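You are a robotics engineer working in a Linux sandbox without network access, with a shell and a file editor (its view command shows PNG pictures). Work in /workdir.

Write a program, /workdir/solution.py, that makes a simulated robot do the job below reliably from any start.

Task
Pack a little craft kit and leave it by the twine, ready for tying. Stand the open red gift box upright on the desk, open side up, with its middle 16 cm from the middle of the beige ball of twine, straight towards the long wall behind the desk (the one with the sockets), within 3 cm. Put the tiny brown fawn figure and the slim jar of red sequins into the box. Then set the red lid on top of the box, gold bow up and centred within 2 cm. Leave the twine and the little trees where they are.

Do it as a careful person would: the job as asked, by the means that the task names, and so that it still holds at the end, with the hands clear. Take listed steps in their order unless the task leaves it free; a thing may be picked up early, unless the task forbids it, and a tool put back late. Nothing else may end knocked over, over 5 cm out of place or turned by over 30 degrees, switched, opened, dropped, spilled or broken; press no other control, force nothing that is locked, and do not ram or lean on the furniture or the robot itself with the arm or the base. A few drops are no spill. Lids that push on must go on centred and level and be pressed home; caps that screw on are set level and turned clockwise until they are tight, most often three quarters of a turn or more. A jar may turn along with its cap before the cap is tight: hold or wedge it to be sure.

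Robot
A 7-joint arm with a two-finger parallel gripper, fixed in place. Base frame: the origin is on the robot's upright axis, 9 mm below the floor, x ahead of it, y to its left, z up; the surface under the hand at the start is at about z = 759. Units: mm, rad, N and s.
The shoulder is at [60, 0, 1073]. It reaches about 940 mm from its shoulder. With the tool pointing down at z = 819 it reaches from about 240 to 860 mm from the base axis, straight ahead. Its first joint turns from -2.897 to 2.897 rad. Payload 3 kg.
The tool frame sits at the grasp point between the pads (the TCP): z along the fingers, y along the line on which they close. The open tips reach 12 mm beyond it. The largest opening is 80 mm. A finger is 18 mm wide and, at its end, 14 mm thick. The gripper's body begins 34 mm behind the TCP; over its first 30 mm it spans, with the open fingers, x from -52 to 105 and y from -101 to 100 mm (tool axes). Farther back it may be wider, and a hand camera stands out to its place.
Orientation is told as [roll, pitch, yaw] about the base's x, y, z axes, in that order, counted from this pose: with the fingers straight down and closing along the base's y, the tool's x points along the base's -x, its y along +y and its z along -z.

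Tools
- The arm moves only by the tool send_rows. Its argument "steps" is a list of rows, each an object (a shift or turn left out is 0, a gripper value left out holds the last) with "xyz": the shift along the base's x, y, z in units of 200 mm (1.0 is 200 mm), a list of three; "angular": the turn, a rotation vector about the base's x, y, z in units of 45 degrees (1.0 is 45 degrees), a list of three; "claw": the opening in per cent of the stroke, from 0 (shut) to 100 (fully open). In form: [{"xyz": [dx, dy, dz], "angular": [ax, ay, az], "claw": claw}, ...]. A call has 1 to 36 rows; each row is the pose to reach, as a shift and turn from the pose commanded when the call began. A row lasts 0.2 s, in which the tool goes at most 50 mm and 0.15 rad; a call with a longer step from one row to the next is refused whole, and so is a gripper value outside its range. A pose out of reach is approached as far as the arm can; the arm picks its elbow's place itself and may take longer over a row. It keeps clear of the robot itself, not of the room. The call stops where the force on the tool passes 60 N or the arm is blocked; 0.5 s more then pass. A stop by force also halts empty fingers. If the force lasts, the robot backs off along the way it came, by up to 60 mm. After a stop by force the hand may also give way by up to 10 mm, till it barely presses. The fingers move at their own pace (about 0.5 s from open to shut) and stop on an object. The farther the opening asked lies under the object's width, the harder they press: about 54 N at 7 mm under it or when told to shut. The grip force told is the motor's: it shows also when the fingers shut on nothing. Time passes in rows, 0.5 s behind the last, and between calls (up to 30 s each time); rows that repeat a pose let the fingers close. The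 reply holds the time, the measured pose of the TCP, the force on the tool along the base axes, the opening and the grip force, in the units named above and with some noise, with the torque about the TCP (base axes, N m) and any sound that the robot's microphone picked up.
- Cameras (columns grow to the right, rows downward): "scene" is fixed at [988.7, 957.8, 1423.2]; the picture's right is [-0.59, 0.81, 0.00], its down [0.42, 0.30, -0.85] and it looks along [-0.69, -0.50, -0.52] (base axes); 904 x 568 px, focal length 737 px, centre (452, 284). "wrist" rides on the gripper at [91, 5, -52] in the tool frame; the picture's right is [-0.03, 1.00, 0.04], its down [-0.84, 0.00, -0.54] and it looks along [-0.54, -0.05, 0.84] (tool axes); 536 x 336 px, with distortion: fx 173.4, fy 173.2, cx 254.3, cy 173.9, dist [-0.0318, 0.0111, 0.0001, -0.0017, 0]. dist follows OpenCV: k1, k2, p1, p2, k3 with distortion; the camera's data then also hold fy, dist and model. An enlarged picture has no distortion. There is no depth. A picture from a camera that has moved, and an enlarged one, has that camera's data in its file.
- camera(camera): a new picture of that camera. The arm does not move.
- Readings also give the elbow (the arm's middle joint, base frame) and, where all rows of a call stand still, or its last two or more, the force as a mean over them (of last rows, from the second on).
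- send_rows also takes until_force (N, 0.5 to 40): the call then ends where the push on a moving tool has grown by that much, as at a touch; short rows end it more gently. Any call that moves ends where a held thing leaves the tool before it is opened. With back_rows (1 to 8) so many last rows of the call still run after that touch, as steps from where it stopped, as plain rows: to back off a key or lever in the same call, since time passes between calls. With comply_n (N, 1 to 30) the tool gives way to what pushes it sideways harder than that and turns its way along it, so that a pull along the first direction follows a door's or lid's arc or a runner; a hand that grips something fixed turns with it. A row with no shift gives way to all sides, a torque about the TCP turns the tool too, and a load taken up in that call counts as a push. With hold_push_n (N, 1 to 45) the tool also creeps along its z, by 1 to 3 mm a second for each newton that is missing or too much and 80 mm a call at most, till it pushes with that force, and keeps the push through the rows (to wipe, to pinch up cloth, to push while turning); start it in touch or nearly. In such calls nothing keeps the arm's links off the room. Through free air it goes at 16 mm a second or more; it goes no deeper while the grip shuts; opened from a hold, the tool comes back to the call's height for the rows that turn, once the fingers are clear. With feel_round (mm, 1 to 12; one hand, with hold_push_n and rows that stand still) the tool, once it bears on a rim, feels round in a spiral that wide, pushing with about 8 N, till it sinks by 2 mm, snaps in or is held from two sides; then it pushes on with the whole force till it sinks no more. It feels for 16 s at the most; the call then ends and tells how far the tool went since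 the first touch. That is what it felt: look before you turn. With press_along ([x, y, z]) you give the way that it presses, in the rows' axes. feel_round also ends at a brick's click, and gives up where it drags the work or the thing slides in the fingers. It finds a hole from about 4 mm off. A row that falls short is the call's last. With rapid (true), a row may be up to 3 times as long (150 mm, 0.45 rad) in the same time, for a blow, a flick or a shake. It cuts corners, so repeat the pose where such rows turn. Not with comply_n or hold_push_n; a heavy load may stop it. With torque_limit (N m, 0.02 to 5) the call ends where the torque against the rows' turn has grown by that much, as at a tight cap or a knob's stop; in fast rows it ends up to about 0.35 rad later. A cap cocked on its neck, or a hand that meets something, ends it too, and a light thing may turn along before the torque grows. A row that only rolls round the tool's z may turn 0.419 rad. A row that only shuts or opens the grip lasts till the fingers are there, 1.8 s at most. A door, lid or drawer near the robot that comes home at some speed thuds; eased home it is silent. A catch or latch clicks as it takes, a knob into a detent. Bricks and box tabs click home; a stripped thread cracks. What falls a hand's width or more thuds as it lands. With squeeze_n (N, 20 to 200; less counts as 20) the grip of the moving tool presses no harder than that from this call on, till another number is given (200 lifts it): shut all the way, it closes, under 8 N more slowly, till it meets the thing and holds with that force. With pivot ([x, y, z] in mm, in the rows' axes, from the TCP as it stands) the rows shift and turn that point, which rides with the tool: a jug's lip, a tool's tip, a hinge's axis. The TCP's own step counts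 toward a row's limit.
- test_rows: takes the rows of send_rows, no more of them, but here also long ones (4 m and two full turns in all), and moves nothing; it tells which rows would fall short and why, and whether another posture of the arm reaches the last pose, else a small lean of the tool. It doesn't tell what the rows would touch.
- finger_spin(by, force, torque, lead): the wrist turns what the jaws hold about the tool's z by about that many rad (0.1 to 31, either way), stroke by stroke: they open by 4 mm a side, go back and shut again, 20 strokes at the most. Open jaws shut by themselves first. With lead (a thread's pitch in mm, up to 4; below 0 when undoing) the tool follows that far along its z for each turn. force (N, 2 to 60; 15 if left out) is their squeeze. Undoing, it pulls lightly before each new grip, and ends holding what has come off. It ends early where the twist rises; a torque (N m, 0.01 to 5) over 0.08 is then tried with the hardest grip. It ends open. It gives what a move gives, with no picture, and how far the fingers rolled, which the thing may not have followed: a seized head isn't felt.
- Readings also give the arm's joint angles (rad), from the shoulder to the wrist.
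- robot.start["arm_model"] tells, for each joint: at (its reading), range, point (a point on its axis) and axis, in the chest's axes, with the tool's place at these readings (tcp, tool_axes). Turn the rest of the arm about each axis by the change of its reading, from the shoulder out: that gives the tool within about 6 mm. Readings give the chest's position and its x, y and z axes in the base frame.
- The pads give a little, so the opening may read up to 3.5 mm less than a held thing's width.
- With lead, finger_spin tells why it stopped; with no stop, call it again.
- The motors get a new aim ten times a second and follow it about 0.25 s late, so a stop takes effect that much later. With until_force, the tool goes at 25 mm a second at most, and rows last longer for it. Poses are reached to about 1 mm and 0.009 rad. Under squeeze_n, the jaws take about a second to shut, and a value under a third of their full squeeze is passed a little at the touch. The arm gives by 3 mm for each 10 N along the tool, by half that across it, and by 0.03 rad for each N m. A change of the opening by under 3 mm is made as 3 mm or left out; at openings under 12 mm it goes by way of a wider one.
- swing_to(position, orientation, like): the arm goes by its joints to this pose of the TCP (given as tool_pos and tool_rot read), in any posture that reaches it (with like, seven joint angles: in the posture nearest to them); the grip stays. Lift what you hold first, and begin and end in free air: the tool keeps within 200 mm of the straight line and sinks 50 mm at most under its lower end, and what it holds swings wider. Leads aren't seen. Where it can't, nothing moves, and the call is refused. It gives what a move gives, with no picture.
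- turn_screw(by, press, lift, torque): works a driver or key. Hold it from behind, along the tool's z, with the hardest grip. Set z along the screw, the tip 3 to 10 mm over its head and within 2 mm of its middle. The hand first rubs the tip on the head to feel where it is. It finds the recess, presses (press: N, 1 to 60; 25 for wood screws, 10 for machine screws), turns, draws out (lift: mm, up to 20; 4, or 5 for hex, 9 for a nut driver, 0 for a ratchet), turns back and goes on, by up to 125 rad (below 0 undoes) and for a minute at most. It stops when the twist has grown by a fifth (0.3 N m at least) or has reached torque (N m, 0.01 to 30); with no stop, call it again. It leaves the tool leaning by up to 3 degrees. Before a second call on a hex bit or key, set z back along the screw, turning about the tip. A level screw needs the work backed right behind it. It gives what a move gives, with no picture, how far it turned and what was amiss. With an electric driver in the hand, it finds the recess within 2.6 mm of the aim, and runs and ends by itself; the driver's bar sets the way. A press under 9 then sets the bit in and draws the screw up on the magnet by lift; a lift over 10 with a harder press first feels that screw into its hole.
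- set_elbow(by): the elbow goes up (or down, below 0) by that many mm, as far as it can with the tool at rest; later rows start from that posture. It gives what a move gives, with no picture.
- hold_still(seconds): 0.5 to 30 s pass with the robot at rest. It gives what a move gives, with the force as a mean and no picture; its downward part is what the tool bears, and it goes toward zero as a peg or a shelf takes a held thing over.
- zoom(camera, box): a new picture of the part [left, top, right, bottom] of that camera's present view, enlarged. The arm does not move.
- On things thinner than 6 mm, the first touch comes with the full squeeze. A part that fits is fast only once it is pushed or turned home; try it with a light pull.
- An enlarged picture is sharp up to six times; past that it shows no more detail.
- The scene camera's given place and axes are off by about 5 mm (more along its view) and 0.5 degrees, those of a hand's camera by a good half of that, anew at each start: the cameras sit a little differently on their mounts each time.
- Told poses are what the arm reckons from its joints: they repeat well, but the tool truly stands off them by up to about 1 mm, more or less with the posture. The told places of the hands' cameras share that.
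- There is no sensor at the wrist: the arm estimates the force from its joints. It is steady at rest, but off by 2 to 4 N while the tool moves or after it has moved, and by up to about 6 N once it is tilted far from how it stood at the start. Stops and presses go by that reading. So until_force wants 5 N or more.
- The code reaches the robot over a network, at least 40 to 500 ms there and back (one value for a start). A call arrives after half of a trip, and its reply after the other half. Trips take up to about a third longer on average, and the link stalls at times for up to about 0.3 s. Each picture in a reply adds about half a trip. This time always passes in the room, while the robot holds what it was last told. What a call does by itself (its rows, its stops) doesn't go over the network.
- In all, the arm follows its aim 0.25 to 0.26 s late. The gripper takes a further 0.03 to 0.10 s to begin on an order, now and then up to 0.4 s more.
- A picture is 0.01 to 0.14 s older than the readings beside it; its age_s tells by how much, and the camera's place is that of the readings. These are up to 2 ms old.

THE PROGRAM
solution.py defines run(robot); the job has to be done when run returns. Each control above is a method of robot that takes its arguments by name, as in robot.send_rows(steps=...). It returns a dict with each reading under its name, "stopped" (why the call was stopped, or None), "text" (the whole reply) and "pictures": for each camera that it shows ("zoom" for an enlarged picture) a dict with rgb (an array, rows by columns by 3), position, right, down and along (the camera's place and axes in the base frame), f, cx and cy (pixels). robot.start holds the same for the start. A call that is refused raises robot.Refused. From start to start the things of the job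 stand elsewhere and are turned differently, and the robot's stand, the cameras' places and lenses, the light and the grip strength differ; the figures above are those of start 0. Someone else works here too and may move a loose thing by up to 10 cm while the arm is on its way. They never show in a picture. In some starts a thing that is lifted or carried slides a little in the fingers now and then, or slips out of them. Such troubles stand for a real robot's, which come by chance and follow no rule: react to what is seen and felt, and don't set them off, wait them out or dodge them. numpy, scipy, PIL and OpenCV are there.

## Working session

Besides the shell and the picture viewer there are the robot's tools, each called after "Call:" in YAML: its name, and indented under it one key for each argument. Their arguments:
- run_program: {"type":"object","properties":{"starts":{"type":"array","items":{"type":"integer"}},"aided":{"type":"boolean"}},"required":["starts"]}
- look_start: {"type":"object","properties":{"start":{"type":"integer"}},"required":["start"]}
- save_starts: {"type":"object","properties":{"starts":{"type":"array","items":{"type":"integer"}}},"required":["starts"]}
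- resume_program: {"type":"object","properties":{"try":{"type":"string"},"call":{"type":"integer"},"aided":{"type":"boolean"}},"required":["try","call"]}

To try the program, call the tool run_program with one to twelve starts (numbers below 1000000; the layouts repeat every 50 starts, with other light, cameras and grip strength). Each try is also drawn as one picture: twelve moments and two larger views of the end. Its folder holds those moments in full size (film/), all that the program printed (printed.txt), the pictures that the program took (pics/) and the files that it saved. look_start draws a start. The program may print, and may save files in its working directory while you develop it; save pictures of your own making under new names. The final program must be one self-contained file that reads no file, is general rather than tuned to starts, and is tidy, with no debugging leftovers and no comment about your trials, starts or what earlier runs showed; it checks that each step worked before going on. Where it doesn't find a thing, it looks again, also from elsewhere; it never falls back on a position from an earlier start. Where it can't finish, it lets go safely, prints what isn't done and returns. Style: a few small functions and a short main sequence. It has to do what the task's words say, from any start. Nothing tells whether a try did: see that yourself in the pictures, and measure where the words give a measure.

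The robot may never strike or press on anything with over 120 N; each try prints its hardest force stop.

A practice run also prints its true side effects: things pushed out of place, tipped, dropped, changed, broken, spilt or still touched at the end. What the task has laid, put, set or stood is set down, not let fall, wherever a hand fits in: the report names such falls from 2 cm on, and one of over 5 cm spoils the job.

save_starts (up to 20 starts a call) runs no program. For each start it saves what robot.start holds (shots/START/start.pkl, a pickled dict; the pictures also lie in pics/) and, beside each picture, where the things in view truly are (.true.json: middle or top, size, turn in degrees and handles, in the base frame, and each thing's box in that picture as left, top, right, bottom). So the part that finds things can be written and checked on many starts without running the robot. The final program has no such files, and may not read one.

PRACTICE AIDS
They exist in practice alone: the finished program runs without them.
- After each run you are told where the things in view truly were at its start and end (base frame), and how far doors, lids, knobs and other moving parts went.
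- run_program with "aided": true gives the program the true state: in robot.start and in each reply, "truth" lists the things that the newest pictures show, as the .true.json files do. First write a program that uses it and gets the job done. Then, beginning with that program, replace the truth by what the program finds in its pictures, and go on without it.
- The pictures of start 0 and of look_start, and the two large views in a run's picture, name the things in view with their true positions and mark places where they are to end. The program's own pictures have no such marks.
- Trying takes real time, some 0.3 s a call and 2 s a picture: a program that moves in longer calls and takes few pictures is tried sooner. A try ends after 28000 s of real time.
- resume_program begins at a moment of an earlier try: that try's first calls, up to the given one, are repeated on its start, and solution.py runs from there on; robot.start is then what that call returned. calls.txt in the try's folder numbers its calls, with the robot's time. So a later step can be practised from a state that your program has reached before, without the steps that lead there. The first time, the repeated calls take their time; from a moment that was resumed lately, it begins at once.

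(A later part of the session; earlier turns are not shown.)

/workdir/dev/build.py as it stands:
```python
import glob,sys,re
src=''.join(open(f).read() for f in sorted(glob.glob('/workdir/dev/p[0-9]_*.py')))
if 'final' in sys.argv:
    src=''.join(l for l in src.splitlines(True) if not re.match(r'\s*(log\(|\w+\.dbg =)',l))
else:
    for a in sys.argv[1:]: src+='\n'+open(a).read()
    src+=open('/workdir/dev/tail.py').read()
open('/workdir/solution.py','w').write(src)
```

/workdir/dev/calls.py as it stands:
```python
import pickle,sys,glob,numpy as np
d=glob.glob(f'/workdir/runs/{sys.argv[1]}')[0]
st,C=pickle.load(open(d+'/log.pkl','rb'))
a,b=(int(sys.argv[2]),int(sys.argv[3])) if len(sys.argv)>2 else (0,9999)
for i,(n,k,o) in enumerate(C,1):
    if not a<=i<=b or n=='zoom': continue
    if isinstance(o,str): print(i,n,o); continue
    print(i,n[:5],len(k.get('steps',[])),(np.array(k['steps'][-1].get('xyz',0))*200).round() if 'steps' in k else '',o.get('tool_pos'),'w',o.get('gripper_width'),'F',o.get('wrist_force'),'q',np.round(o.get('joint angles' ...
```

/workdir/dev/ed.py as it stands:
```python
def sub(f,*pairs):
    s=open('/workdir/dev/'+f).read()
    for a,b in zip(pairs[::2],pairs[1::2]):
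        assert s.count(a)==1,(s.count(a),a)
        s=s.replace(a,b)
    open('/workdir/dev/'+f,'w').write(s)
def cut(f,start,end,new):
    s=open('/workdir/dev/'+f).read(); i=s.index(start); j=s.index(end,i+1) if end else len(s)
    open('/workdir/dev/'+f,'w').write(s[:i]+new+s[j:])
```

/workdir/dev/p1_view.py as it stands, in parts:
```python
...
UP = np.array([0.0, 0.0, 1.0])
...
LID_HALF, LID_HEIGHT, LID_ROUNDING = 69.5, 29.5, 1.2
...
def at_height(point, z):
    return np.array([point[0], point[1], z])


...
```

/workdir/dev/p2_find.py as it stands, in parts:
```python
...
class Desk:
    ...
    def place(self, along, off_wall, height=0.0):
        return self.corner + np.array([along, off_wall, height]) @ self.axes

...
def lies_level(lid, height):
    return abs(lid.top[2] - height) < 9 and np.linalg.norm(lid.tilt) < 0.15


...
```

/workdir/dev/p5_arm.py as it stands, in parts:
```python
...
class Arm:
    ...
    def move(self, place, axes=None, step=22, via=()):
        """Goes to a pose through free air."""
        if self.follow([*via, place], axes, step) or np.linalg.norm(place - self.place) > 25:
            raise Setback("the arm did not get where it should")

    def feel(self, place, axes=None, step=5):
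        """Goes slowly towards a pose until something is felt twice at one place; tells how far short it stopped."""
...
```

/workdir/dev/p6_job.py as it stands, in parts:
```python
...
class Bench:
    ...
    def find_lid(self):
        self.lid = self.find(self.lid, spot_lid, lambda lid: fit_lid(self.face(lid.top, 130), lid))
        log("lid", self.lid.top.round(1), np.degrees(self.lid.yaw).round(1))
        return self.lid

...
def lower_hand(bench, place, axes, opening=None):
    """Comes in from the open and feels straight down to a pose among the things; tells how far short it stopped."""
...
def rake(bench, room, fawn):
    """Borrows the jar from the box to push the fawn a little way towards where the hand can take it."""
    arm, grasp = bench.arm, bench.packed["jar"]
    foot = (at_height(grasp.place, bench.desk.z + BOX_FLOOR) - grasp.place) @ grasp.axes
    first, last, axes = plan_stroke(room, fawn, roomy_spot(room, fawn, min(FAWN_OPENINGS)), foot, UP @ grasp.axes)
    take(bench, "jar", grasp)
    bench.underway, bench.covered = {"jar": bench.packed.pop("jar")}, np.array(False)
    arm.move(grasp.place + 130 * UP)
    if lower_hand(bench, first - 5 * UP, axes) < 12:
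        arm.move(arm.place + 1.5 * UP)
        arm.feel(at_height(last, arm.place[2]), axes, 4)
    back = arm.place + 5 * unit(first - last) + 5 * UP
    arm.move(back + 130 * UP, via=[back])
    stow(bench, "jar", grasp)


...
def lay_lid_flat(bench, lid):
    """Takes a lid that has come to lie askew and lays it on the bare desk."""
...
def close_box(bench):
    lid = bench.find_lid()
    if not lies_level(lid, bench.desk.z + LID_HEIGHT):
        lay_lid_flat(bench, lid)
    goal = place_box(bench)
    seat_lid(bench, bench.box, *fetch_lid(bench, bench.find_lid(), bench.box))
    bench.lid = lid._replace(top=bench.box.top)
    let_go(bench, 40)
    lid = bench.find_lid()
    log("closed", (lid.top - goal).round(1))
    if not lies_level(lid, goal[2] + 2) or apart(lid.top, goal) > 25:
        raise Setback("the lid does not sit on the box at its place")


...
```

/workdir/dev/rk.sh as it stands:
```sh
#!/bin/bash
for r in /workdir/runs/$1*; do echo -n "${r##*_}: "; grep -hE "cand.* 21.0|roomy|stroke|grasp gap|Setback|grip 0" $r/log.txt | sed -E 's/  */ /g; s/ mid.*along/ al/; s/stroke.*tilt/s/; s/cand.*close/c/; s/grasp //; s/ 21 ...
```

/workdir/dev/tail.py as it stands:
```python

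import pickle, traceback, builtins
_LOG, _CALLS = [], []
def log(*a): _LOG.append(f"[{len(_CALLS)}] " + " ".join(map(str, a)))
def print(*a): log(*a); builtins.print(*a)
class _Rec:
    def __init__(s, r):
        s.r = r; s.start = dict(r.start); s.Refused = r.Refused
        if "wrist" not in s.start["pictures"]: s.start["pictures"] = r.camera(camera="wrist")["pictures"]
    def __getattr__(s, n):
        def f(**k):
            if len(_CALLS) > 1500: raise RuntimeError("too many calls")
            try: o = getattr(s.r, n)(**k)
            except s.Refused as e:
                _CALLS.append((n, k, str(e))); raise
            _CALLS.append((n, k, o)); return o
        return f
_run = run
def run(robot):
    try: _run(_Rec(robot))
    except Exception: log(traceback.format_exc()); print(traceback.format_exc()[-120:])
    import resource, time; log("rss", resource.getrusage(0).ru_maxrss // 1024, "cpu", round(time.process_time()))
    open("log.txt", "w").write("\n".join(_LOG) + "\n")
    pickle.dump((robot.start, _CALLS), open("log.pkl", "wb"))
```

View /tmp/a.png

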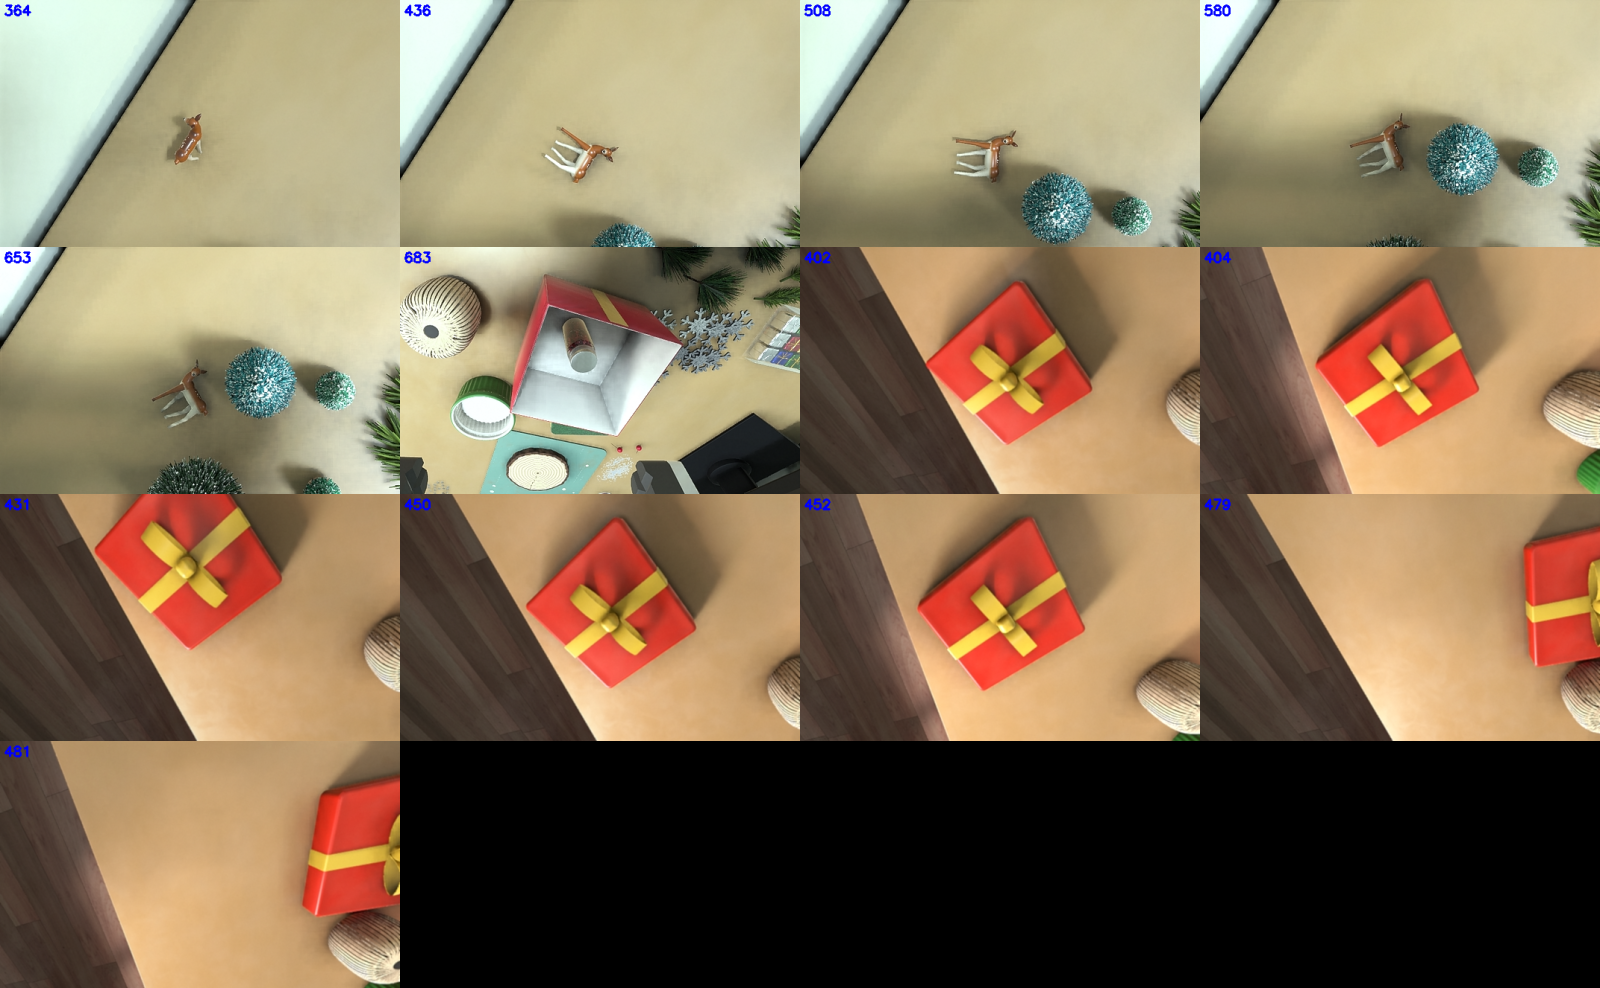

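```bash
cd /workdir/dev && cat > /tmp/e.py <<'E'
from ed import *
sub('p6_job.py','''    if lower_hand(bench, first - 5 * UP, axes) < 12:
        arm.move(arm.place + 1.5 * UP)
        arm.feel(at_height(last, arm.place[2]), axes, 4)
''','''    if lower_hand(bench, first, axes) < 6:
        arm.feel(last, axes, 3)
''','''    lid = bench.find_lid()
    if not lies_level(lid, bench.desk.z + LID_HEIGHT):
        lay_lid_flat(bench, lid)
''','''    if not any(lies_level(bench.find_lid(), bench.desk.z + LID_HEIGHT) for _ in range(2)):
        lay_lid_flat(bench, bench.lid)
''','bench.lid = lid._replace(top=bench.box.top)','bench.lid = bench.lid._replace(top=bench.box.top)')
E
PYTHONPATH=$PYTHONPATH:. python3 /tmp/e.py; python3 build.py; python3 calls.py 038_start15 391 395 | cut -c1-170;python3 calls.py 038_start15 472 474 | cut -c1-170; python3 calls.py 038_start15 509 523 | cut -c1-100
```

```text
391 send_ 32 [   0.    1. -158.] [656.6, 392.2, 785.1] w 39.6 F [1.3, 0.8, 0.2] q [0.4, 0.8, 0.2, 1.7, 0.2, 0.4, -0.9] stopped in row 32: the force on the tool changed b
392 send_ 3 [ -1.   1. -13.] [656.5, 392.2, 785.0] w 39.8 F [-0.9, -0.3, 2.9] q [0.4, 0.8, 0.2, 1.7, 0.2, 0.4, -0.9] stopped in row 3: the force on the tool changed by
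393 send_ 1 [0. 0. 2.] [655.6, 393.0, 786.0] w 39.6 F [-0.6, 0.0, 0.3] q [0.4, 0.8, 0.2, 1.7, 0.2, 0.4, -0.9] 
394 send_ 2 0 [655.8, 392.7, 786.8] w 17.8 F [-0.9, -0.8, -0.1] q [0.4, 0.8, 0.2, 1.7, 0.2, 0.4, -0.9] 
395 send_ 6 [  0.   0. 130.] [656.5, 393.3, 916.7] w 5.2 F [0.7, -1.0, -1.1] q [0.4, 0.6, 0.2, 1.7, 0.2, 0.6, -0.9] stopped in row 6: the held thing left the tool; th
472 send_ 2 0 [605.9, 359.9, 787.0] w 17.8 F [-1.4, -1.3, 2.0] q [0.4, 0.7, 0.2, 1.9, 0.2, 0.3, -1.0] 
473 send_ 6 [  0.   0. 130.] [605.4, 360.4, 916.8] w 17.6 F [-1.5, 0.8, 0.0] q [0.4, 0.4, 0.2, 2.0, 0.2, 0.5, -0.9] 
474 send_ 10 [-120.  163.    0.] [485.3, 523.9, 917.0] w 0.0 F [1.8, -1.1, 1.4] q [0.9, 0.5, 0.0, 2.0, -0.0, 0.4, -0.0] stopped in row 10: the held thing left the tool; t
509 send_ 2 0 [486.0, 530.2, 786.6] w 17.8 F [1.3, 0.9, 1.7] q [0.9, 0.7, 0.0, 1.9, -0.1, 0.2, 0.2] 
510 send_ 6 [  0.   0. 130.] [486.1, 530.4, 917.2] w 17.8 F [0.6, -0.1, -1.7] q [0.8, 0.5, 0.1, 1.9,
511 send_ 1 [-1. -7.  0.] [485.0, 523.6, 917.1] w 17.8 F [2.8, 1.1, -1.8] q [0.8, 0.5, 0.1, 2.0, -0.
513 send_ 10 [-35. 203.   1.] [450.9, 726.2, 918.0] w 17.4 F [0.1, -1.1, -0.1] q [1.0, 0.9, 0.1, 1.1
514 send_ 4 [-8.  1. -8.] [443.4, 726.9, 909.7] w 17.4 F [2.0, 0.3, 0.2] q [1.1, 0.9, -0.0, 1.3, -0.
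515 send_ 7 [ -1.  -0. -20.] [441.8, 727.3, 891.0] w 17.4 F [1.8, -0.4, 2.0] q [1.1, 0.9, -0.0, 1.2,
516 send_ 5 [15. -0. -1.] [455.8, 727.1, 888.8] w 17.4 F [0.5, -1.7, 4.4] q [1.1, 0.9, -0.0, 1.2, -0
517 send_ 5 [12.  0. -7.] [467.6, 727.9, 885.0] w 17.6 F [1.7, -0.7, 5.8] q [1.0, 1.0, 0.1, 1.1, -0.
518 send_ 13 [ -0.  -1. -36.] [468.4, 727.2, 880.1] w 17.8 F [2.2, -0.7, 0.8] q [1.0, 1.0, 0.1, 1.1,
519 send_ 11 [ -1.   0. -31.] [467.8, 727.6, 866.2] w 17.6 F [0.7, 0.2, 1.6] q [1.0, 1.0, 0.1, 1.1, 
520 send_ 6 [ -0.  -0. -17.] [467.5, 727.4, 863.1] w 17.4 F [0.3, -0.1, 0.2] q [1.0, 1.1, 0.1, 1.1, 
521 send_ 5 [ -0.  -0. -14.] [467.1, 727.9, 863.1] w 17.4 F [0.1, 1.2, 0.7] q [1.0, 1.1, 0.1, 1.0, -
522 send_ 2 0 [466.9, 726.7, 862.4] w 40.4 F [0.9, 0.5, 1.1] q [1.0, 1.1, 0.1, 1.0, -0.2, 0.8, 0.2] 
523 send_ 3 [ 0.  0. 58.] [467.0, 727.1, 920.7] w 40.4 F [1.5, -1.1, 2.1] q [1.0, 1.0, 0.1, 1.0, -0.
```

Call:
run_program:
  starts: [65,115,108]

```text
start 65: the program ran to its end; ended at 1133 s after 673 calls; force stops 0; side effects: none; picture: runs/039_start65/film.png
truly, at the start (base frame, mm): gift box middle [344.0, 502.0, 792.0], turned -39.0 degrees; craft desk top [656.0, 1086.0, 743.0], turned 46.0 degrees; fawn figurine middle [29.0, 902.0, 757.0], turned -134.0 degrees; sequin jar middle [76.0, 886.0, 781.0], turned 56.0 degrees; box lid middle [656.0, 391.0, 769.0], turned -113.0 degrees; white pom-pom middle [159.0, 494.0, 749.0], turned 46.0 degrees; white pom-pom middle [166.0, 503.0, 748.0], turned 46.0 degrees; white pom-pom middle [171.0, 512.0, 748.0], turned 46.0 degrees; white pom-pom middle [177.0, 520.0, 748.0], turned 46.0 degrees; white pom-pom middle [182.0, 528.0, 748.0], turned 46.0 degrees; white pom-pom middle [156.0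, 503.0, 748.0], turned 46.0 degrees; white pom-pom middle [161.0, 511.0, 748.0], turned 46.0 degrees; white pom-pom middle [187.0, 536.0, 748.0], turned 46.0 degrees; white pom-pom middle [167.0, 520.0, 748.0], turned 46.0 degrees; white pom-pom middle [192.0, 544.0, 748.0], turned 46.0 degrees; white pom-pom middle [172.0, 529.0, 748.0], turned 46.0 degrees
truly, at the end (base frame, mm): gift box middle [468.0, 725.0, 792.0], turned -46.0 degrees; craft desk top [656.0, 1086.0, 743.0], turned 46.0 degrees; box lid middle [468.0, 725.0, 840.0], turned -136.0 degrees; ball of twine middle [575.0, 615.0, 779.0], turned 46.0 degrees; pine pick middle [322.0, 681.0, 761.0], turned 63.0 degrees; white glue pot middle [618.0, 760.0, 766.0], turned 46.0 degrees; glitter snowflake middle [358.0, 758.0, 744.0], turned -143.0 degrees; sponge middle [497.0, 843.0, 760.0]; pine pick middle [290.0, 736.0, 761.0], turned 46.0 degrees; pine pick middle [261.0, 651.0, 760.0], turned 46.0 degrees; glitter snowflake middle [382.0, 830.0, 746.0], turned 29.0 degrees; glitter snowflake middle [311.0, 780.0, 747.0], turned 14.0 degrees; glitter snowflake middle [340.0, 812.0, 746.0], turned -145.0 degrees; pine pick middle [238.0, 708.0, 760.0], turned 46.0 degrees; glitter snowflake middle [292.0, 796.0, 747.0], turned 47.0 degrees; glitter snowflake middle [319.0, 835.0, 748.0], turned 14.0 degrees
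Setback: there is no room to push the fawn.
The kit is packed.

start 115: the program ran to its end; ended at 1766 s after 1194 calls; force stops 0; side effects: fawn on the floor; picture: runs/039_start115/film.png
truly, at the start (base frame, mm): gift box middle [344.0, 502.0, 792.0], turned -39.0 degrees; craft desk top [656.0, 1086.0, 743.0], turned 46.0 degrees; fawn figurine middle [29.0, 902.0, 757.0], turned -134.0 degrees; sequin jar middle [76.0, 886.0, 781.0], turned 56.0 degrees; box lid middle [656.0, 391.0, 769.0], turned -113.0 degrees
truly, at the end (base frame, mm): gift box middle [458.0, 725.0, 792.0], turned -44.0 degrees; craft desk top [656.0, 1086.0, 743.0], turned 46.0 degrees; sequin jar middle [425.0, 697.0, 785.0], turned -5.0 degrees; box lid middle [656.0, 391.0, 769.0], turned -113.0 degrees; sequin jar cap middle [425.0, 697.0, 821.0], turned -5.0 degrees; pine pick middle [322.0, 681.0, 761.0], turned 63.0 degrees; pine pick middle [261.0, 651.0, 760.0], turned 46.0 degrees; pine pick middle [290.0, 736.0, 761.0], turned 46.0 degrees; pine pick middle [216.0, 674.0, 762.0], turned 46.0 degrees; pine pick middle [238.0, 708.0, 760.0], turned 46.0 degrees; glitter snowflake middle [357.0, 758.0, 744.0], turned -143.0 degrees; white pom-pom middle [196.0, 553.0, 748.0], turned 46.0 degrees; white pom-pom middle [187.0, 556.0, 748.0], turned 46.0 degrees; white pom-pom middle [192.0, 544.0, 748.0], turned 46.0 degrees; neon yellow pom-pom middle [181.0, 564.0, 748.0], turned 46.0 degrees; white pom-pom middle [183.0, 548.0, 748.0], turned 46.0 degrees
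Setback: a thing slipped out of the fingers.
Setback: a thing slipped out of the fingers.
Setback: a thing slipped out of the fingers.
Setback: the fawn was not found.
Setback: the fawn was not found.
Setback: the fawn was not found.
Setback: the fawn was not found.
Setback: the fawn was not found.
Not done: put the fawn into the box; set the lid on the box.

start 108: the program ran to its end; ended at 814 s after 466 calls; force stops 0; side effects: none; picture: runs/039_start108/film.png
truly, at the start (base frame, mm): gift box middle [263.0, 412.0, 804.0], turned -105.0 degrees; craft desk top [658.0, 1074.0, 756.0], turned 45.0 degrees; sequin jar middle [82.0, 872.0, 794.0], turned 49.0 degrees; box lid middle [450.0, 225.0, 781.0], turned 116.0 degrees; light green pom-pom middle [123.0, 524.0, 761.0], turned 45.0 degrees; white pom-pom middle [156.0, 501.0, 760.0], turned 45.0 degrees; dark green pom-pom middle [113.0, 533.0, 760.0], turned 45.0 degrees; white pom-pom middle [162.0, 509.0, 761.0], turned 44.0 degrees; neon yellow pom-pom middle [136.0, 534.0, 761.0], turned 45.0 degrees; white pom-pom middle [153.0, 527.0, 760.0], turned 45.0 degrees; white pom-pom middle [167.0, 517.0, 760.0], turned 45.0 degrees; pom-pom zip bag middle [130.0, 550.0, 759.0]; white pom-pom middle [173.0, 525.0, 760.0], turned 45.0 degrees; light green pom-pom middle [135.0, 551.0, 761.0], turned 45.0 degrees; white pom-pom middle [178.0, 533.0, 760.0], turned 45.0 degrees; wired craft berry middle [64.0, 589.0, 760.0], turned 99.0 degrees
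truly, at the end (base frame, mm): gift box middle [405.0, 578.0, 804.0], turned -136.0 degrees; craft desk top [658.0, 1074.0, 756.0], turned 45.0 degrees; box lid middle [406.0, 578.0, 852.0], turned 45.0 degrees; ball of twine middle [511.0, 465.0, 792.0], turned 45.0 degrees; pine pick middle [296.0, 675.0, 772.0], turned 45.0 degrees; pine pick middle [254.0, 647.0, 773.0], turned 45.0 degrees; glitter snowflake middle [332.0, 750.0, 758.0], turned -141.0 degrees; pine pick middle [286.0, 731.0, 773.0], turned 45.0 degrees; white glue pot middle [613.0, 749.0, 778.0], turned 45.0 degrees; white pom-pom middle [188.0, 550.0, 761.0], turned 45.0 degrees; pine pick middle [210.0, 670.0, 773.0], turned 45.0 degrees; pine pick middle [233.0, 705.0, 772.0], turned 45.0 degrees; glitter snowflake middle [392.0, 802.0, 757.0], turned 67.0 degrees; white pom-pom middle [183.0, 541.0, 760.0], turned 45.0 degrees; glitter snowflake middle [307.0, 774.0, 759.0], turned 13.0 degrees; white pom-pom middle [179.0, 553.0, 760.0], turned 45.0 degrees
The kit is packed.
```

```bash
cd /workdir/dev && ./rk.sh 039
```

```text
start108: [195] c 0.59 [286 41 16.] 69.0;gap -7.0 al 0.46;gap -5.6 al 0.47;roomy [159 58 16.] [9.3];s 19.0 to [242 40 16.];grip 0 27.4;[262] c 0.44 [240 32 4.] 11.0;gap -10.4 al 0.92;gap -10.2 al 0.91;roomy [124 73 4.] [9.4];s 14.0 to [196 35 4.];grip 0 27.4;[329] c 0.43 [186 28 4.] 172.0;gap -4.0 al 0.65;gap -3.2 al 0.66;roomy [112 77 4.] [12.8];s 14.0 to [145 46 4.];grip 0 27.4;[396] c 0.43 [144 54 4.] 178.0;gap 3.4 al 0.43;gap 4.3 al 0.40;grip 0 15.0;grip 0 0.0;grip 0 17.7;

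start115: [197] c 0.55 [280 35 16.] 52.0;gap -21.3 al 0.76;gap -20.6 al 0.58;roomy [161 65 16.] [10.3];s 18.0 to [237 44 16.];grip 0 27.4;[207] Setback: a thing slipped out of the fingers.;[262] c 0.54 [280 35 16.] 52.0;gap -20.3 al 0.63;gap -18.8 al 0.56;roomy [163 66 16.] [10.4];s 18.0 to [237 44 16.];grip 0 27.4;[334] c 0.42 [282 62 4.] 143.0;gap -7.1 al 0.62;gap -7.5 al 0.60;roomy [154 54 4.] [6.8];s 5.0 to [240 48 4.];grip 0 27.4;[405] c 0.42 [248 62 4.] 160.0;gap -7.9 al 0.66;gap -7.5 al 0.88;roomy [116 83 4.] [9.4];s 2.0 to [205 52 4.];grip 0 27.4;[415] Setback: a thing slipped out of the fingers.;[470] c 0.41 [248 62 4.] 160.0;gap -7.5 al 0.88;gap -7.5 al 0.88;roomy [116 83 4.] [9.4];s 2.0 to [205 52 4.];grip 0 27.4;[541] c 0.43 [206 51 4.] 149.0;gap -2.5 al 0.41;gap -2.5 al 0.21;roomy [113 84 4.] [11.3];s 1.0 to [162 57 4.];grip 0 27.4;[612] c 0.42 [161 58 4.] 23.0;gap 6.7 al 0.75;gap 6.7 al 0.78;grip 0 15.7;[623] Setback: a thing slipped out of the fingers.;[678] c 0.00 [196 121 4.] 46.0;[684] c 0.12 [325 429 4.] 132.0;[688] c 0.17 [102 292 4.] 57.0;[696] c 0.11 [371 206 28.] 52.0;[702] c 0.10 [342 368 4.] 126.0;[731] c 0.00 [398 536 4.] 46.0;[735] c 0.13 [325 430 4.] 132.0;[739] c 0.00 [537 548 16.] 143.0;[743] c 0.08 [264 407 4.] 126.0;[747] c 0.01 [384 543 16.] 143.0;[747] Setback: the fawn was not found.;[794] c 0.00 [196 121 4.] 46.0;[800] c 0.17 [102 292 4.] 57.0;[804] c 0.13 [325 429 4.] 132.0;[808] c 0.08 [343 368 4.] 132.0;[812] c 0.00 [365 424 4.] 97.0;[841] c 0.00 

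start65: [197] c 0.58 [282 35 16.] 52.0;gap -23.5 al 0.59;gap -24.5 al 0.60;roomy [169 66 16.] [10.6];s 18.0 to [239 45 16.];grip 0 27.3;[269] c 0.43 [274 66 4.] 143.0;gap -5.6 al 0.64;gap -5.6 al 0.62;roomy [127 73 4.] [6.9];s 4.0 to [232 53 4.];grip 0 27.3;[340] c 0.44 [242 64 4.] 155.0;gap -5.6 al 0.73;gap -6.2 al 0.76;roomy [107 84 4.] [9.3];s 1.0 to [198 59 4.];grip 0 27.3;[411] c 0.41 [208 70 4.] 166.0;gap -5.6 al 0.47;gap -5.6 al 0.69;roomy [99 85 4.] [9.8];s 29.0 to [164 72 4.];grip 0 27.3;[483] c 0.38 [176 86 4.] 80.0;gap -3.5 al 0.93;gap -3.5 al 0.93;roomy [105 79 4.] [9.4];s 9.0 to [140 93 4.];[483] Setback: there is no room to push the fawn.;[532] c 0.37 [176 86 4.] 80.0;gap -5.0 al 0.93;gap -5.0 al 0.91;roomy [113 83 4.] [9.8];s 3.0 to [156 92 4.];grip 0 27.3;[603] c 0.37 [163 91 4.] 166.0;gap 2.5 al 0.35;gap -2.5 al 0.37;grip 0 13.0;grip 0 0.0;grip 0 17.7;
```

```bash
cd /workdir/dev; wc -l p*.py; cat p1_view.py p2_find.py
```

```text
  286 p1_view.py
  164 p2_find.py
   40 p3_small.py
  246 p4_plan.py
   98 p5_arm.py
  471 p6_job.py
   11 pics.py
   59 plan0.py
 1375 total
"""Packs the craft kit: gift box beside the twine, jar and fawn into it, lid on top.

Lengths are in mm and angles in rad; places are in the robot's base frame.
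"""
import itertools
from collections import namedtuple

import cv2
import numpy as np
from scipy import ndimage, optimize
from scipy.spatial.transform import Rotation

UP = np.array([0.0, 0.0, 1.0])
FINGERS_DOWN = np.diag([-1.0, 1.0, -1.0])
SHOULDER = np.array([60.0, 0.0, 1073.0])
QUARTER = np.pi / 2

BOX_HALF, BOX_HEIGHT, BOX_FLOOR = 64.0, 97.0, 4.0    # nominal sizes, where the fits begin
LID_HALF, LID_HEIGHT, LID_ROUNDING = 69.5, 29.5, 1.2

JAR_WIDTH, JAR_OPENING = 29.0, 46.0
FAWN_LENGTH, FAWN_WIDTH, FAWN_OPENINGS = 21.0, 6.0, (42.0, 34.0)
GRIP_WIDTHS = {"box": (1.2, 8), "jar": (22, 34), "fawn": (1.5, 32), "lid": (12, 23)}
BOW_TURN = 0.11
CELL, WALL_GAP = 2.5, 7.0
ROUGH_DESK_Z = 759.0
TWINE_TO_BOX = 160.0
TRIES, STROKES = 8, 10

Square = namedtuple("Square", "top yaw half")
Lid = namedtuple("Lid", "top yaw tilt")    # yaw: across the flat ribbon; tilt: a level rotation vector
Small = namedtuple("Small", "middle yaw length width")    # its part to be gripped, seen from above
Grasp = namedtuple("Grasp", "place axes opening gap load")    # load: a block round the thing, in the tool frame


class Setback(Exception):
    """A thing was not found or a step did not work: look again and retry."""


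# ---------------------------------------------------------------- geometry

def unit(v):
    return v / np.maximum(np.linalg.norm(v, axis=-1, keepdims=True), 1e-9)


def turn(rotvec):
    return Rotation.from_rotvec(rotvec).as_matrix()


def heading(yaw):
    return np.stack([np.cos(yaw), np.sin(yaw), np.zeros_like(yaw)], -1)


def yaw_of(v):
    return np.arctan2(v[..., 1], v[..., 0])


def azimuth(place):
    return yaw_of(place - SHOULDER)


def wrap(angle, period=2 * np.pi):
    return (angle + period / 2) % period - period / 2


def apart(a, b):
    """Level distance between places."""
    return np.linalg.norm((a - b)[..., :2], axis=-1)


def at_height(point, z):
    return np.array([point[0], point[1], z])


def in_range(place, near, far):
    """The place, shifted towards or away from the shoulder till its level distance lies in a range."""
    distance = apart(place, SHOULDER)
    return place + (np.clip(distance, near, far) - distance) * heading(azimuth(place))


def grid(centre, half, step, yaw=0.0):
    """A level square of points; the first index runs along yaw, the second to its left."""
    ticks = np.arange(-half, half + step / 2, step)
    return centre + ticks[:, None, None] * heading(yaw) + ticks[:, None] * heading(yaw + QUARTER)


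def ramp(value, none, full):
    return np.clip((value - none) / (full - none), 0, 1)


def peak(scores):
    return np.unravel_index(np.argmax(scores), scores.shape)


def strongest(found):
    return max(found, key=lambda pair: pair[0])


def search(merit, middle, spread, limit):
    """The parameters of highest merit: random draws, of which the best are refined."""
    random = np.random.default_rng(0)
    low, high = np.subtract(middle, limit), np.add(middle, limit)
    choices = random.normal(middle, np.divide(limit, 2), (4000, len(middle))).clip(low, high)
    best = choices[np.argsort(-np.concatenate([merit(batch) for batch in np.split(choices, 20)]))[:24]]
    for scale in np.geomspace(1, 0.08, 14):
        near = random.normal(best, np.multiply(spread, scale), (30, *best.shape)).clip(low, high)
        choices = np.concatenate([best[None], near])
        best = choices[np.argmax([merit(batch) for batch in choices], 0), np.arange(24)]
    return best[[merit(best).argmax()]]


# ---------------------------------------------------------------- pictures

class View:
    """An undistorted picture with its camera and the colour measures that the finders use."""

    def __init__(self, picture):
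        self.rgb = np.ascontiguousarray(picture["rgb"])
        self.f, self.centre = picture["f"], np.array([picture["cx"], picture["cy"]]) - 0.5
        self.eye = self.told_eye = np.array(picture["position"], float)
        self.axes = self.told_axes = np.array([picture[name] for name in ("right", "down", "along")])
        self.open = np.ones(self.rgb.shape[:2], bool)

    def correct(self, mount):
        """Applies the shift and turn by which the camera sits off its told place."""
        self.eye = self.told_eye + mount[:3] @ self.told_axes
        self.axes = turn(mount[3:]) @ self.told_axes

    def hide(self, corners):
        """Marks the pixels that a convex part of the hand covers."""
        cover = np.zeros(self.open.shape, np.uint8)
        cv2.fillConvexPoly(cover, cv2.convexHull(self.pixel(corners).astype(np.int32)), 1)
        self.open &= cv2.dilate(cover, np.ones((7, 7))) == 0

    def pixel(self, points):
        local = (points - self.eye) @ self.axes.T
        return self.centre + self.f * local[..., :2] / np.maximum(local[..., 2:], 1)

    def ray(self, pixels):
        flat = (np.asarray(pixels) - self.centre) / self.f
        return unit(flat @ self.axes[:2] + self.axes[2])

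    def sample(self, image, points, outside=0.0):
        """The image's values at a 2-D array of points."""
        pixels = self.pixel(points).astype(np.float32)
        return cv2.remap(np.asarray(image, np.float32), pixels, None, cv2.INTER_LINEAR, borderValue=outside)

    def channels(self):
        return cv2.split(cv2.GaussianBlur(self.rgb.astype(np.float32), (0, 0), 0.8))

    @property
    def light(self):
        return sum(self.channels()) + 30

    @property
    def red(self):
        r, g, b = self.channels()
        return (r - 2 * g + b) / (r + g + b + 30)

    @property
    def warm(self):
        r, g, b = self.channels()
        return (r - b) / (r + g + b + 30)

    @property
    def rust(self):
        r, g, _ = self.channels()
        return (r - g) / (r + g + 20)

    @property
    def pale(self):
        return -np.minimum(np.abs(self.rust) + self.warm / 2, 0.3)

    def texture(self):
        spread = cv2.morphologyEx(np.log(cv2.merge(self.channels()) + 20), cv2.MORPH_GRADIENT, np.ones((3, 3))).max(-1)
        return cv2.blur(spread, (3, 3))

    def plain(self):
        """Pixels of bare desk or wall: neither dark nor red nor textured."""
        shade = cv2.erode(self.channels()[0], np.ones((3, 3)))
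        return (shade > 0.33 * np.percentile(shade, 75)) & (self.red < 0.1) & (self.texture() < 0.16) & self.open

    def tint(self):
        """How much redder and how much yellower than the desk's wood the pixels are, as log ratios."""
        r, g, b = np.log(np.array(self.channels()) + 8)
        wood = self.open & (r - b > 0.25) & (r > g) & (g - b > 0.5 * (r - g))
        return [ratio - np.median(ratio[wood] if wood.any() else ratio) for ratio in (r - g, g - b)]

    def tawny(self):
        """Votes from 0 to 1 for the orange-brown pixels that are no part of something large and red, nor of its glow."""
        redder, yellower = self.tint()
        _, labels, boxes, _ = cv2.connectedComponentsWithStats(cv2.dilate(np.uint8(redder > 0.13), np.ones((5, 5))))
        small = (labels == 0) | (boxes[:, 2:4].max(1) < 0.2 * self.f)[labels]
        muted = (cv2.dilate(redder, np.ones((7, 7))) < 0.65) & (yellower - redder < 0.4)
        sharp = cv2.dilate(self.texture(), np.ones((7, 7))) > 0.11
        votes = ramp(redder, 0.06, 0.16) * ramp(yellower, -0.2, -0.08) * ramp(redder + yellower, 0.06, 0.2)
        return votes * (small & muted & sharp)

    def crimson(self):
        return ramp(self.red, 0.04, 0.1) * (self.tint()[0] > 0)

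    def gold(self):
        redder, yellower = self.tint()
        return (yellower > 0.22) & (np.abs(redder) < 0.12)

    def sequins(self):
        """Votes for speckled crimson with no gold near it, which the little parcels have."""
        parcels = ndimage.minimum_filter(self.gold(), int(0.012 * self.f))
        return self.crimson() * (self.texture() > 0.12) * ~ndimage.maximum_filter(parcels, int(0.16 * self.f))


def blend(views, images, points, least=1):
    """Mean of the images at the points, over the views that see them (counted as `least` at least)."""
    total = sum(view.sample(image * view.open, points) for view, image in zip(views, images))
    return total / np.maximum(sum(view.sample(view.open, points) for view in views), least)


def matched_rays(views):
    """Features seen in two views: the views' indices and the two rays of each."""
    sift = cv2.SIFT_create(contrastThreshold=0.02)
    found = [sift.detectAndCompute(view.rgb, view.open.astype(np.uint8)) for view in views]
    pairs, rays = [], []
    for i, j in itertools.combinations(range(len(views)), 2):
        if np.linalg.norm(views[i].eye - views[j].eye) < 40 or min(len(found[k][0]) for k in (i, j)) < 2:
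            continue
        for best, second in cv2.BFMatcher().knnMatch(found[i][1], found[j][1], k=2):
            if best.distance < 0.75 * second.distance:
                pairs.append((i, j))
                rays.append([views[k].ray(np.array(found[k][0][n].pt) - 0.25)
                             for k, n in ((i, best.queryIdx), (j, best.trainIdx))])
    if len(pairs) < 50:
        raise Setback("too little to see on the desk")
    return np.array(pairs), np.array(rays)


def find_mount(views):
    """The hand camera's mounting error: the one that lets matched rays meet."""
    pairs, rays = matched_rays(views)
    eyes = np.array([view.told_eye for view in views])[pairs]
    axes = np.array([view.axes for view in views])[pairs]
    local = np.einsum("nkij,nkj->nki", axes, rays)
    usual = np.array([3, 3, 5, 0.005, 0.005, 0.005])

    def misses(mount):
        start = eyes + mount[:3] @ axes
        way = np.einsum("nki,nkij->nkj", local @ turn(mount[3:]), axes)
        return np.sum(unit(np.cross(way[:, 0], way[:, 1])) * (start[:, 0] - start[:, 1]), 1)

    sound = np.abs(misses(np.zeros(6))) < 20
    fit = optimize.least_squares(lambda x: np.r_[misses(x * usual)[sound], x], np.zeros(6),
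                                 loss="cauchy", f_scale=1.5)
    return fit.x * usual


def edge_rays(view, image, points, normals, reach):
    """Near each point of an outline, the ray to where the image falls off most steeply outward, and that fall."""
    offsets = np.linspace(-reach, reach, 41)
    probes = points + offsets[:, None, None, None] * normals
    profiles = view.sample(np.where(view.open, image, np.nan), probes.reshape(41, -1, 3), np.nan)
    profiles = ndimage.gaussian_filter(profiles.reshape(probes.shape[:3]), (1, 0, 1), truncate=2)
    falls = profiles[:-8] - profiles[8:]
    return points + offsets[falls.argmax(0) + 4, None] * normals - view.eye, falls.max(0)


def fit_outline(views, images, outline, guess, spread, least_fall, reaches=(20, 8, 4)):
    """Tunes an outline's parameters until it lies on the images' edges.

    outline(parameters, eye) gives its points and their outward normals, side by side.
    Returns the parameters and whether each side, as far as it is in sight, lies on an edge.
    """
    def misses(parameters, edges):
        found = []
        for view, (rays, falls) in zip(views, edges):
            points, normals = outline(parameters, view.eye)
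            hits = view.eye + rays * (points - view.eye)[..., 2:] / rays[..., 2:]
            found.append(np.where(falls > least_fall, np.sum((hits - points) * normals, -1), 50))
        return np.array(found)

    best = np.array(guess, float)
    for reach in reaches:
        edges = [edge_rays(view, image, *outline(best, view.eye), reach) for view, image in zip(views, images)]
        best = optimize.least_squares(lambda p: np.r_[misses(p, edges).ravel() * 6 / reach, (p - guess) / spread],
                                      best, x_scale=spread, loss="cauchy", max_nfev=40).x
    on_edge = (np.abs(misses(best, edges)) < reaches[-1] / 2).any(0).sum(1)
    in_sight = np.isfinite([falls for _, falls in edges]).any(0).sum(1)
    return best, on_edge.sum() > 30 and (on_edge + 5 > 0.55 * in_sight).all()


# ---------------------------------------------------------------- finding things

class Desk:
    """The desk top. Its frame starts at the near corner by the wall: along the wall, off it, up."""

    def __init__(self, views, inside):
        tan = [view.warm * view.light for view in views]
        tan = [np.clip(image / np.percentile(image, 85), 0, 1.2) for image in tan]
        (self.yaw, self.z, near, right, left), fits = fit_outline(
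            views, tan, self.outline, self.rough_edges(views, tan, inside), [0.05, 12, 30, 30, 30], 0.1, (40, 20, 10))
        if not fits:
            raise Setback("the desk's edges were not found")
        along, leftward = heading(self.yaw), heading(self.yaw + QUARTER)
        beyond = [grid((near + 200) * along + side * leftward + self.z * UP, 60, 10) for side in (left + 90, right - 90)]
        pale = [blend(views, [np.log(view.light) - 10 * view.warm for view in views], points).mean() for points in beyond]
        self.to_wall, side = (leftward, left) if pale[0] > pale[1] else (-leftward, right)
        self.depth = left - right
        self.corner = near * along + side * leftward + self.z * UP
        self.axes = np.array([along, -self.to_wall, UP])

    @staticmethod
    def rough_edges(views, tan, inside):
        """The strongest straight edge this side of a place on the desk, and the two that run away from it."""
        points = grid(inside, 1100, 6)
        plan = np.ma.masked_invalid([view.sample(np.where(view.open, image, np.nan), points, np.nan)
                                     for view, image in zip(views, tan)]).mean(0).filled(np.nan)
        slope = np.nan_to_num(np.stack(np.gradient(plan), -1))

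        def edge(yaw, region):
            inward = heading(yaw)
            cells = ((inside - points[region]) @ inward / 6).astype(int).clip(0)
            rise = ndimage.uniform_filter1d(np.bincount(cells, slope[region] @ inward[:2])[1:], 3)
            return rise.max(), yaw, inside @ inward - 6 * (rise.argmax() + 1.5)

        _, yaw, near = max(edge(azimuth(inside) + off, apart(points, inside) < 1000) for off in np.arange(-0.9, 0.9, 0.02))
        strip = np.abs(points @ heading(yaw) - near - 225) < 225
        return [yaw, inside[2], near, edge(yaw + QUARTER, strip)[2], -edge(yaw - QUARTER, strip)[2]]

    @staticmethod
    def outline(parameters, eye):
        yaw, z, near, right, left = parameters
        along, leftward = heading(yaw), heading(yaw + QUARTER)
        share = np.linspace(0.03, 0.97, 50)[:, None]
        sides = [near * along + (right + share * (left - right)) * leftward]
        sides += [(near + 450 * share) * along + side * leftward for side in (right, left)]
        return np.array(sides) + z * UP, np.array([-along, -leftward, leftward])[:, None]

    def place(self, along, off_wall, height=0.0):
        return self.corner + np.array([along, off_wall, height]) @ self.axes

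    def local(self, points):
        return (points - self.corner) @ self.axes.T

    def holds(self, points):
        local = self.local(points)
        return (local[..., 0] > 0) & (local[..., 1] > 0) & (local[..., 1] < self.depth)


def spot_square(views, images, desk, height, half, band):
    """The square at this height over the desk across whose four sides the images fall off most, with that fall."""
    step, found = 3, []
    side, reach = int(2 * half / step) - 4, round(half / step)
    points = grid(desk.place(300, desk.depth / 2, height), 500, step)
    plan = blend(views, images, points)
    for yaw in np.arange(0, QUARTER, 0.05):
        turned = grid(points.mean((0, 1)), 500, step, yaw)
        image = ndimage.map_coordinates(plan, np.moveaxis((turned - points[0, 0])[..., :2] / step, -1, 0), order=1)
        drops = []
        for axis, sign in itertools.product((0, 1), (1, -1)):
            strip = ndimage.uniform_filter(image, np.roll([band, side], axis))
            inner, outer = (np.roll(strip, sign * (reach + k * (band // 2 + 1)), axis) for k in (-1, 1))
            drops.append(inner - outer)
        score = (np.min(drops, 0) + np.mean(drops, 0) / 2) * desk.holds(turned)
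        found.append((score.max(), Square(turned[peak(score)], yaw, half)))
    return strongest(found)


def square_outline(parameters, eye):
    x, y, z, yaw, half = parameters
    normals = heading(yaw + QUARTER * np.arange(4))[:, None]
    share = np.linspace(-0.85, 0.85, 30)[:, None]
    return [x, y, z] + half * (normals + share * np.cross(UP, normals)), normals


def lid_outline(parameters, eye):
    """The lid's silhouette: the lower edge of the sides that face the eye, else the upper one."""
    points, normals = square_outline(parameters, eye)
    facing = np.sum((eye - points) * normals, -1, keepdims=True) > 0
    return points - np.where(facing, LID_HEIGHT * UP, LID_ROUNDING * (UP + normals / 2)), normals


def fit_square(views, images, outline, guess):
    """The square near the guess whose outline lies on the images' edges, if there is one."""
    (x, y, z, yaw, half), fits = fit_outline(views, images, outline, [*guess.top, guess.yaw, guess.half],
                                             [15, 15, 5, 0.2, 3], 0.04)
    if fits and abs(half - guess.half) < 6 and abs(z - guess.top[2]) < 12:
        return Square(np.array([x, y, z]), yaw, half)
    return None


def spot_box(views, desk):
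    return spot_square(views, [-view.warm for view in views], desk, BOX_HEIGHT, BOX_HALF, 3)[1]


def fit_box(views, guess):
    """The inner edge of the box's rim, where the pale lining ends."""
    box = fit_square(views, [view.pale for view in views], square_outline, guess)
    if box is None:
        raise Setback("the open box was not found")
    return box


def spot_lid(views, desk):
    red = [view.red.clip(0, 0.25) for view in views]
    return strongest(spot_square(views, red, desk, height, LID_HALF + 3, 5) for height in (15, 55, 95))[1]


def fit_lid(views, guess):
    """The lid's top, level or not: a red square on which the ribbon and the bow make a cross."""
    points = grid(np.zeros(3), 62, 4).reshape(-1, 3)
    bow = (np.abs(points[:, 0]) < 48) & (np.abs(points[:, 1]) < 22)
    cross = (np.abs(points[:, 0]) < 8) | bow & (np.abs(points[:, 1]) < 12)
    points[bow] = points[bow] @ turn(-BOW_TURN * UP) + np.outer(np.abs(points[bow, 0]) > 16, 13 * UP)
    weights = np.where(cross, -1 / cross.sum(), 1 / np.sum(~cross))
    red = [cv2.GaussianBlur(ramp(view.red, 0.02, 0.18), (0, 0), 3) for view in views]

    def merit(choices):
        axes = turn(choices[:, 4:] @ np.eye(2, 3)) @ turn(np.outer(choices[:, 3], UP))
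        return blend(views, red, choices[:, None, :3] + points @ axes.transpose(0, 2, 1)) @ weights

    best = search(merit, [*guess.top, 0, 0, 0], [10, 10, 10, 0.2, 0.15, 0.15], [60, 60, 50, 4, 1, 1])
    best = search(merit, best[0], [2, 2, 3, 0.03, 0.06, 0.06], [8, 8, 16, 0.15, 0.4, 0.4])
    log("lidfit %.2f" % merit(best)[0], best[0].round(2).tolist())
    if merit(best)[0] < 0.6:
        raise Setback("the lid was not found")
    return Lid(best[0, :3], best[0, 3], np.r_[best[0, 4:], 0])


def lies_level(lid, height):
    return abs(lid.top[2] - height) < 9 and np.linalg.norm(lid.tilt) < 0.15


def fit_held_lid(view, taken):
    """The lid in the hand as the view shows it or, where glare hides its edges, as it was taken."""
    return fit_square([view], [view.red.clip(0, 0.45)], lid_outline, taken) or taken


def spot_twine(views, desk, centre, half, step):
    """The top of the ball of twine: a small dark hole with a light ring round it in every view."""
    ring = np.round(13 / step * heading(np.arange(12) * np.pi / 6)[:, :2]).astype(int)
    lights = [np.where(view.open, np.log(view.light), np.nan) for view in views]
    levels = np.array([grid(at_height(centre, desk.z + height), half, step) for height in np.arange(60, 84, 1.5 * step)])
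    scores = []
    for points in levels:
        plans = [cv2.GaussianBlur(view.sample(light, points, np.nan), (0, 0), 2 / step) for view, light in zip(views, lights)]
        holes = np.array([np.min([np.roll(plan, shift, (0, 1)) for shift in ring], 0) - plan for plan in plans])
        mean = np.nansum(np.tanh(1.2 * holes), 0) / np.maximum(np.isfinite(holes).sum(0), min(len(views), 3))
        scores.append(mean * desk.holds(points))
    spot_twine.dbg = np.max(scores), np.max(np.array(scores) * (apart(levels, levels[peak(np.array(scores))]) > 20))
    if np.max(scores) < 0.2:
        raise Setback("the twine was not found")
    return levels[peak(np.array(scores))]
```

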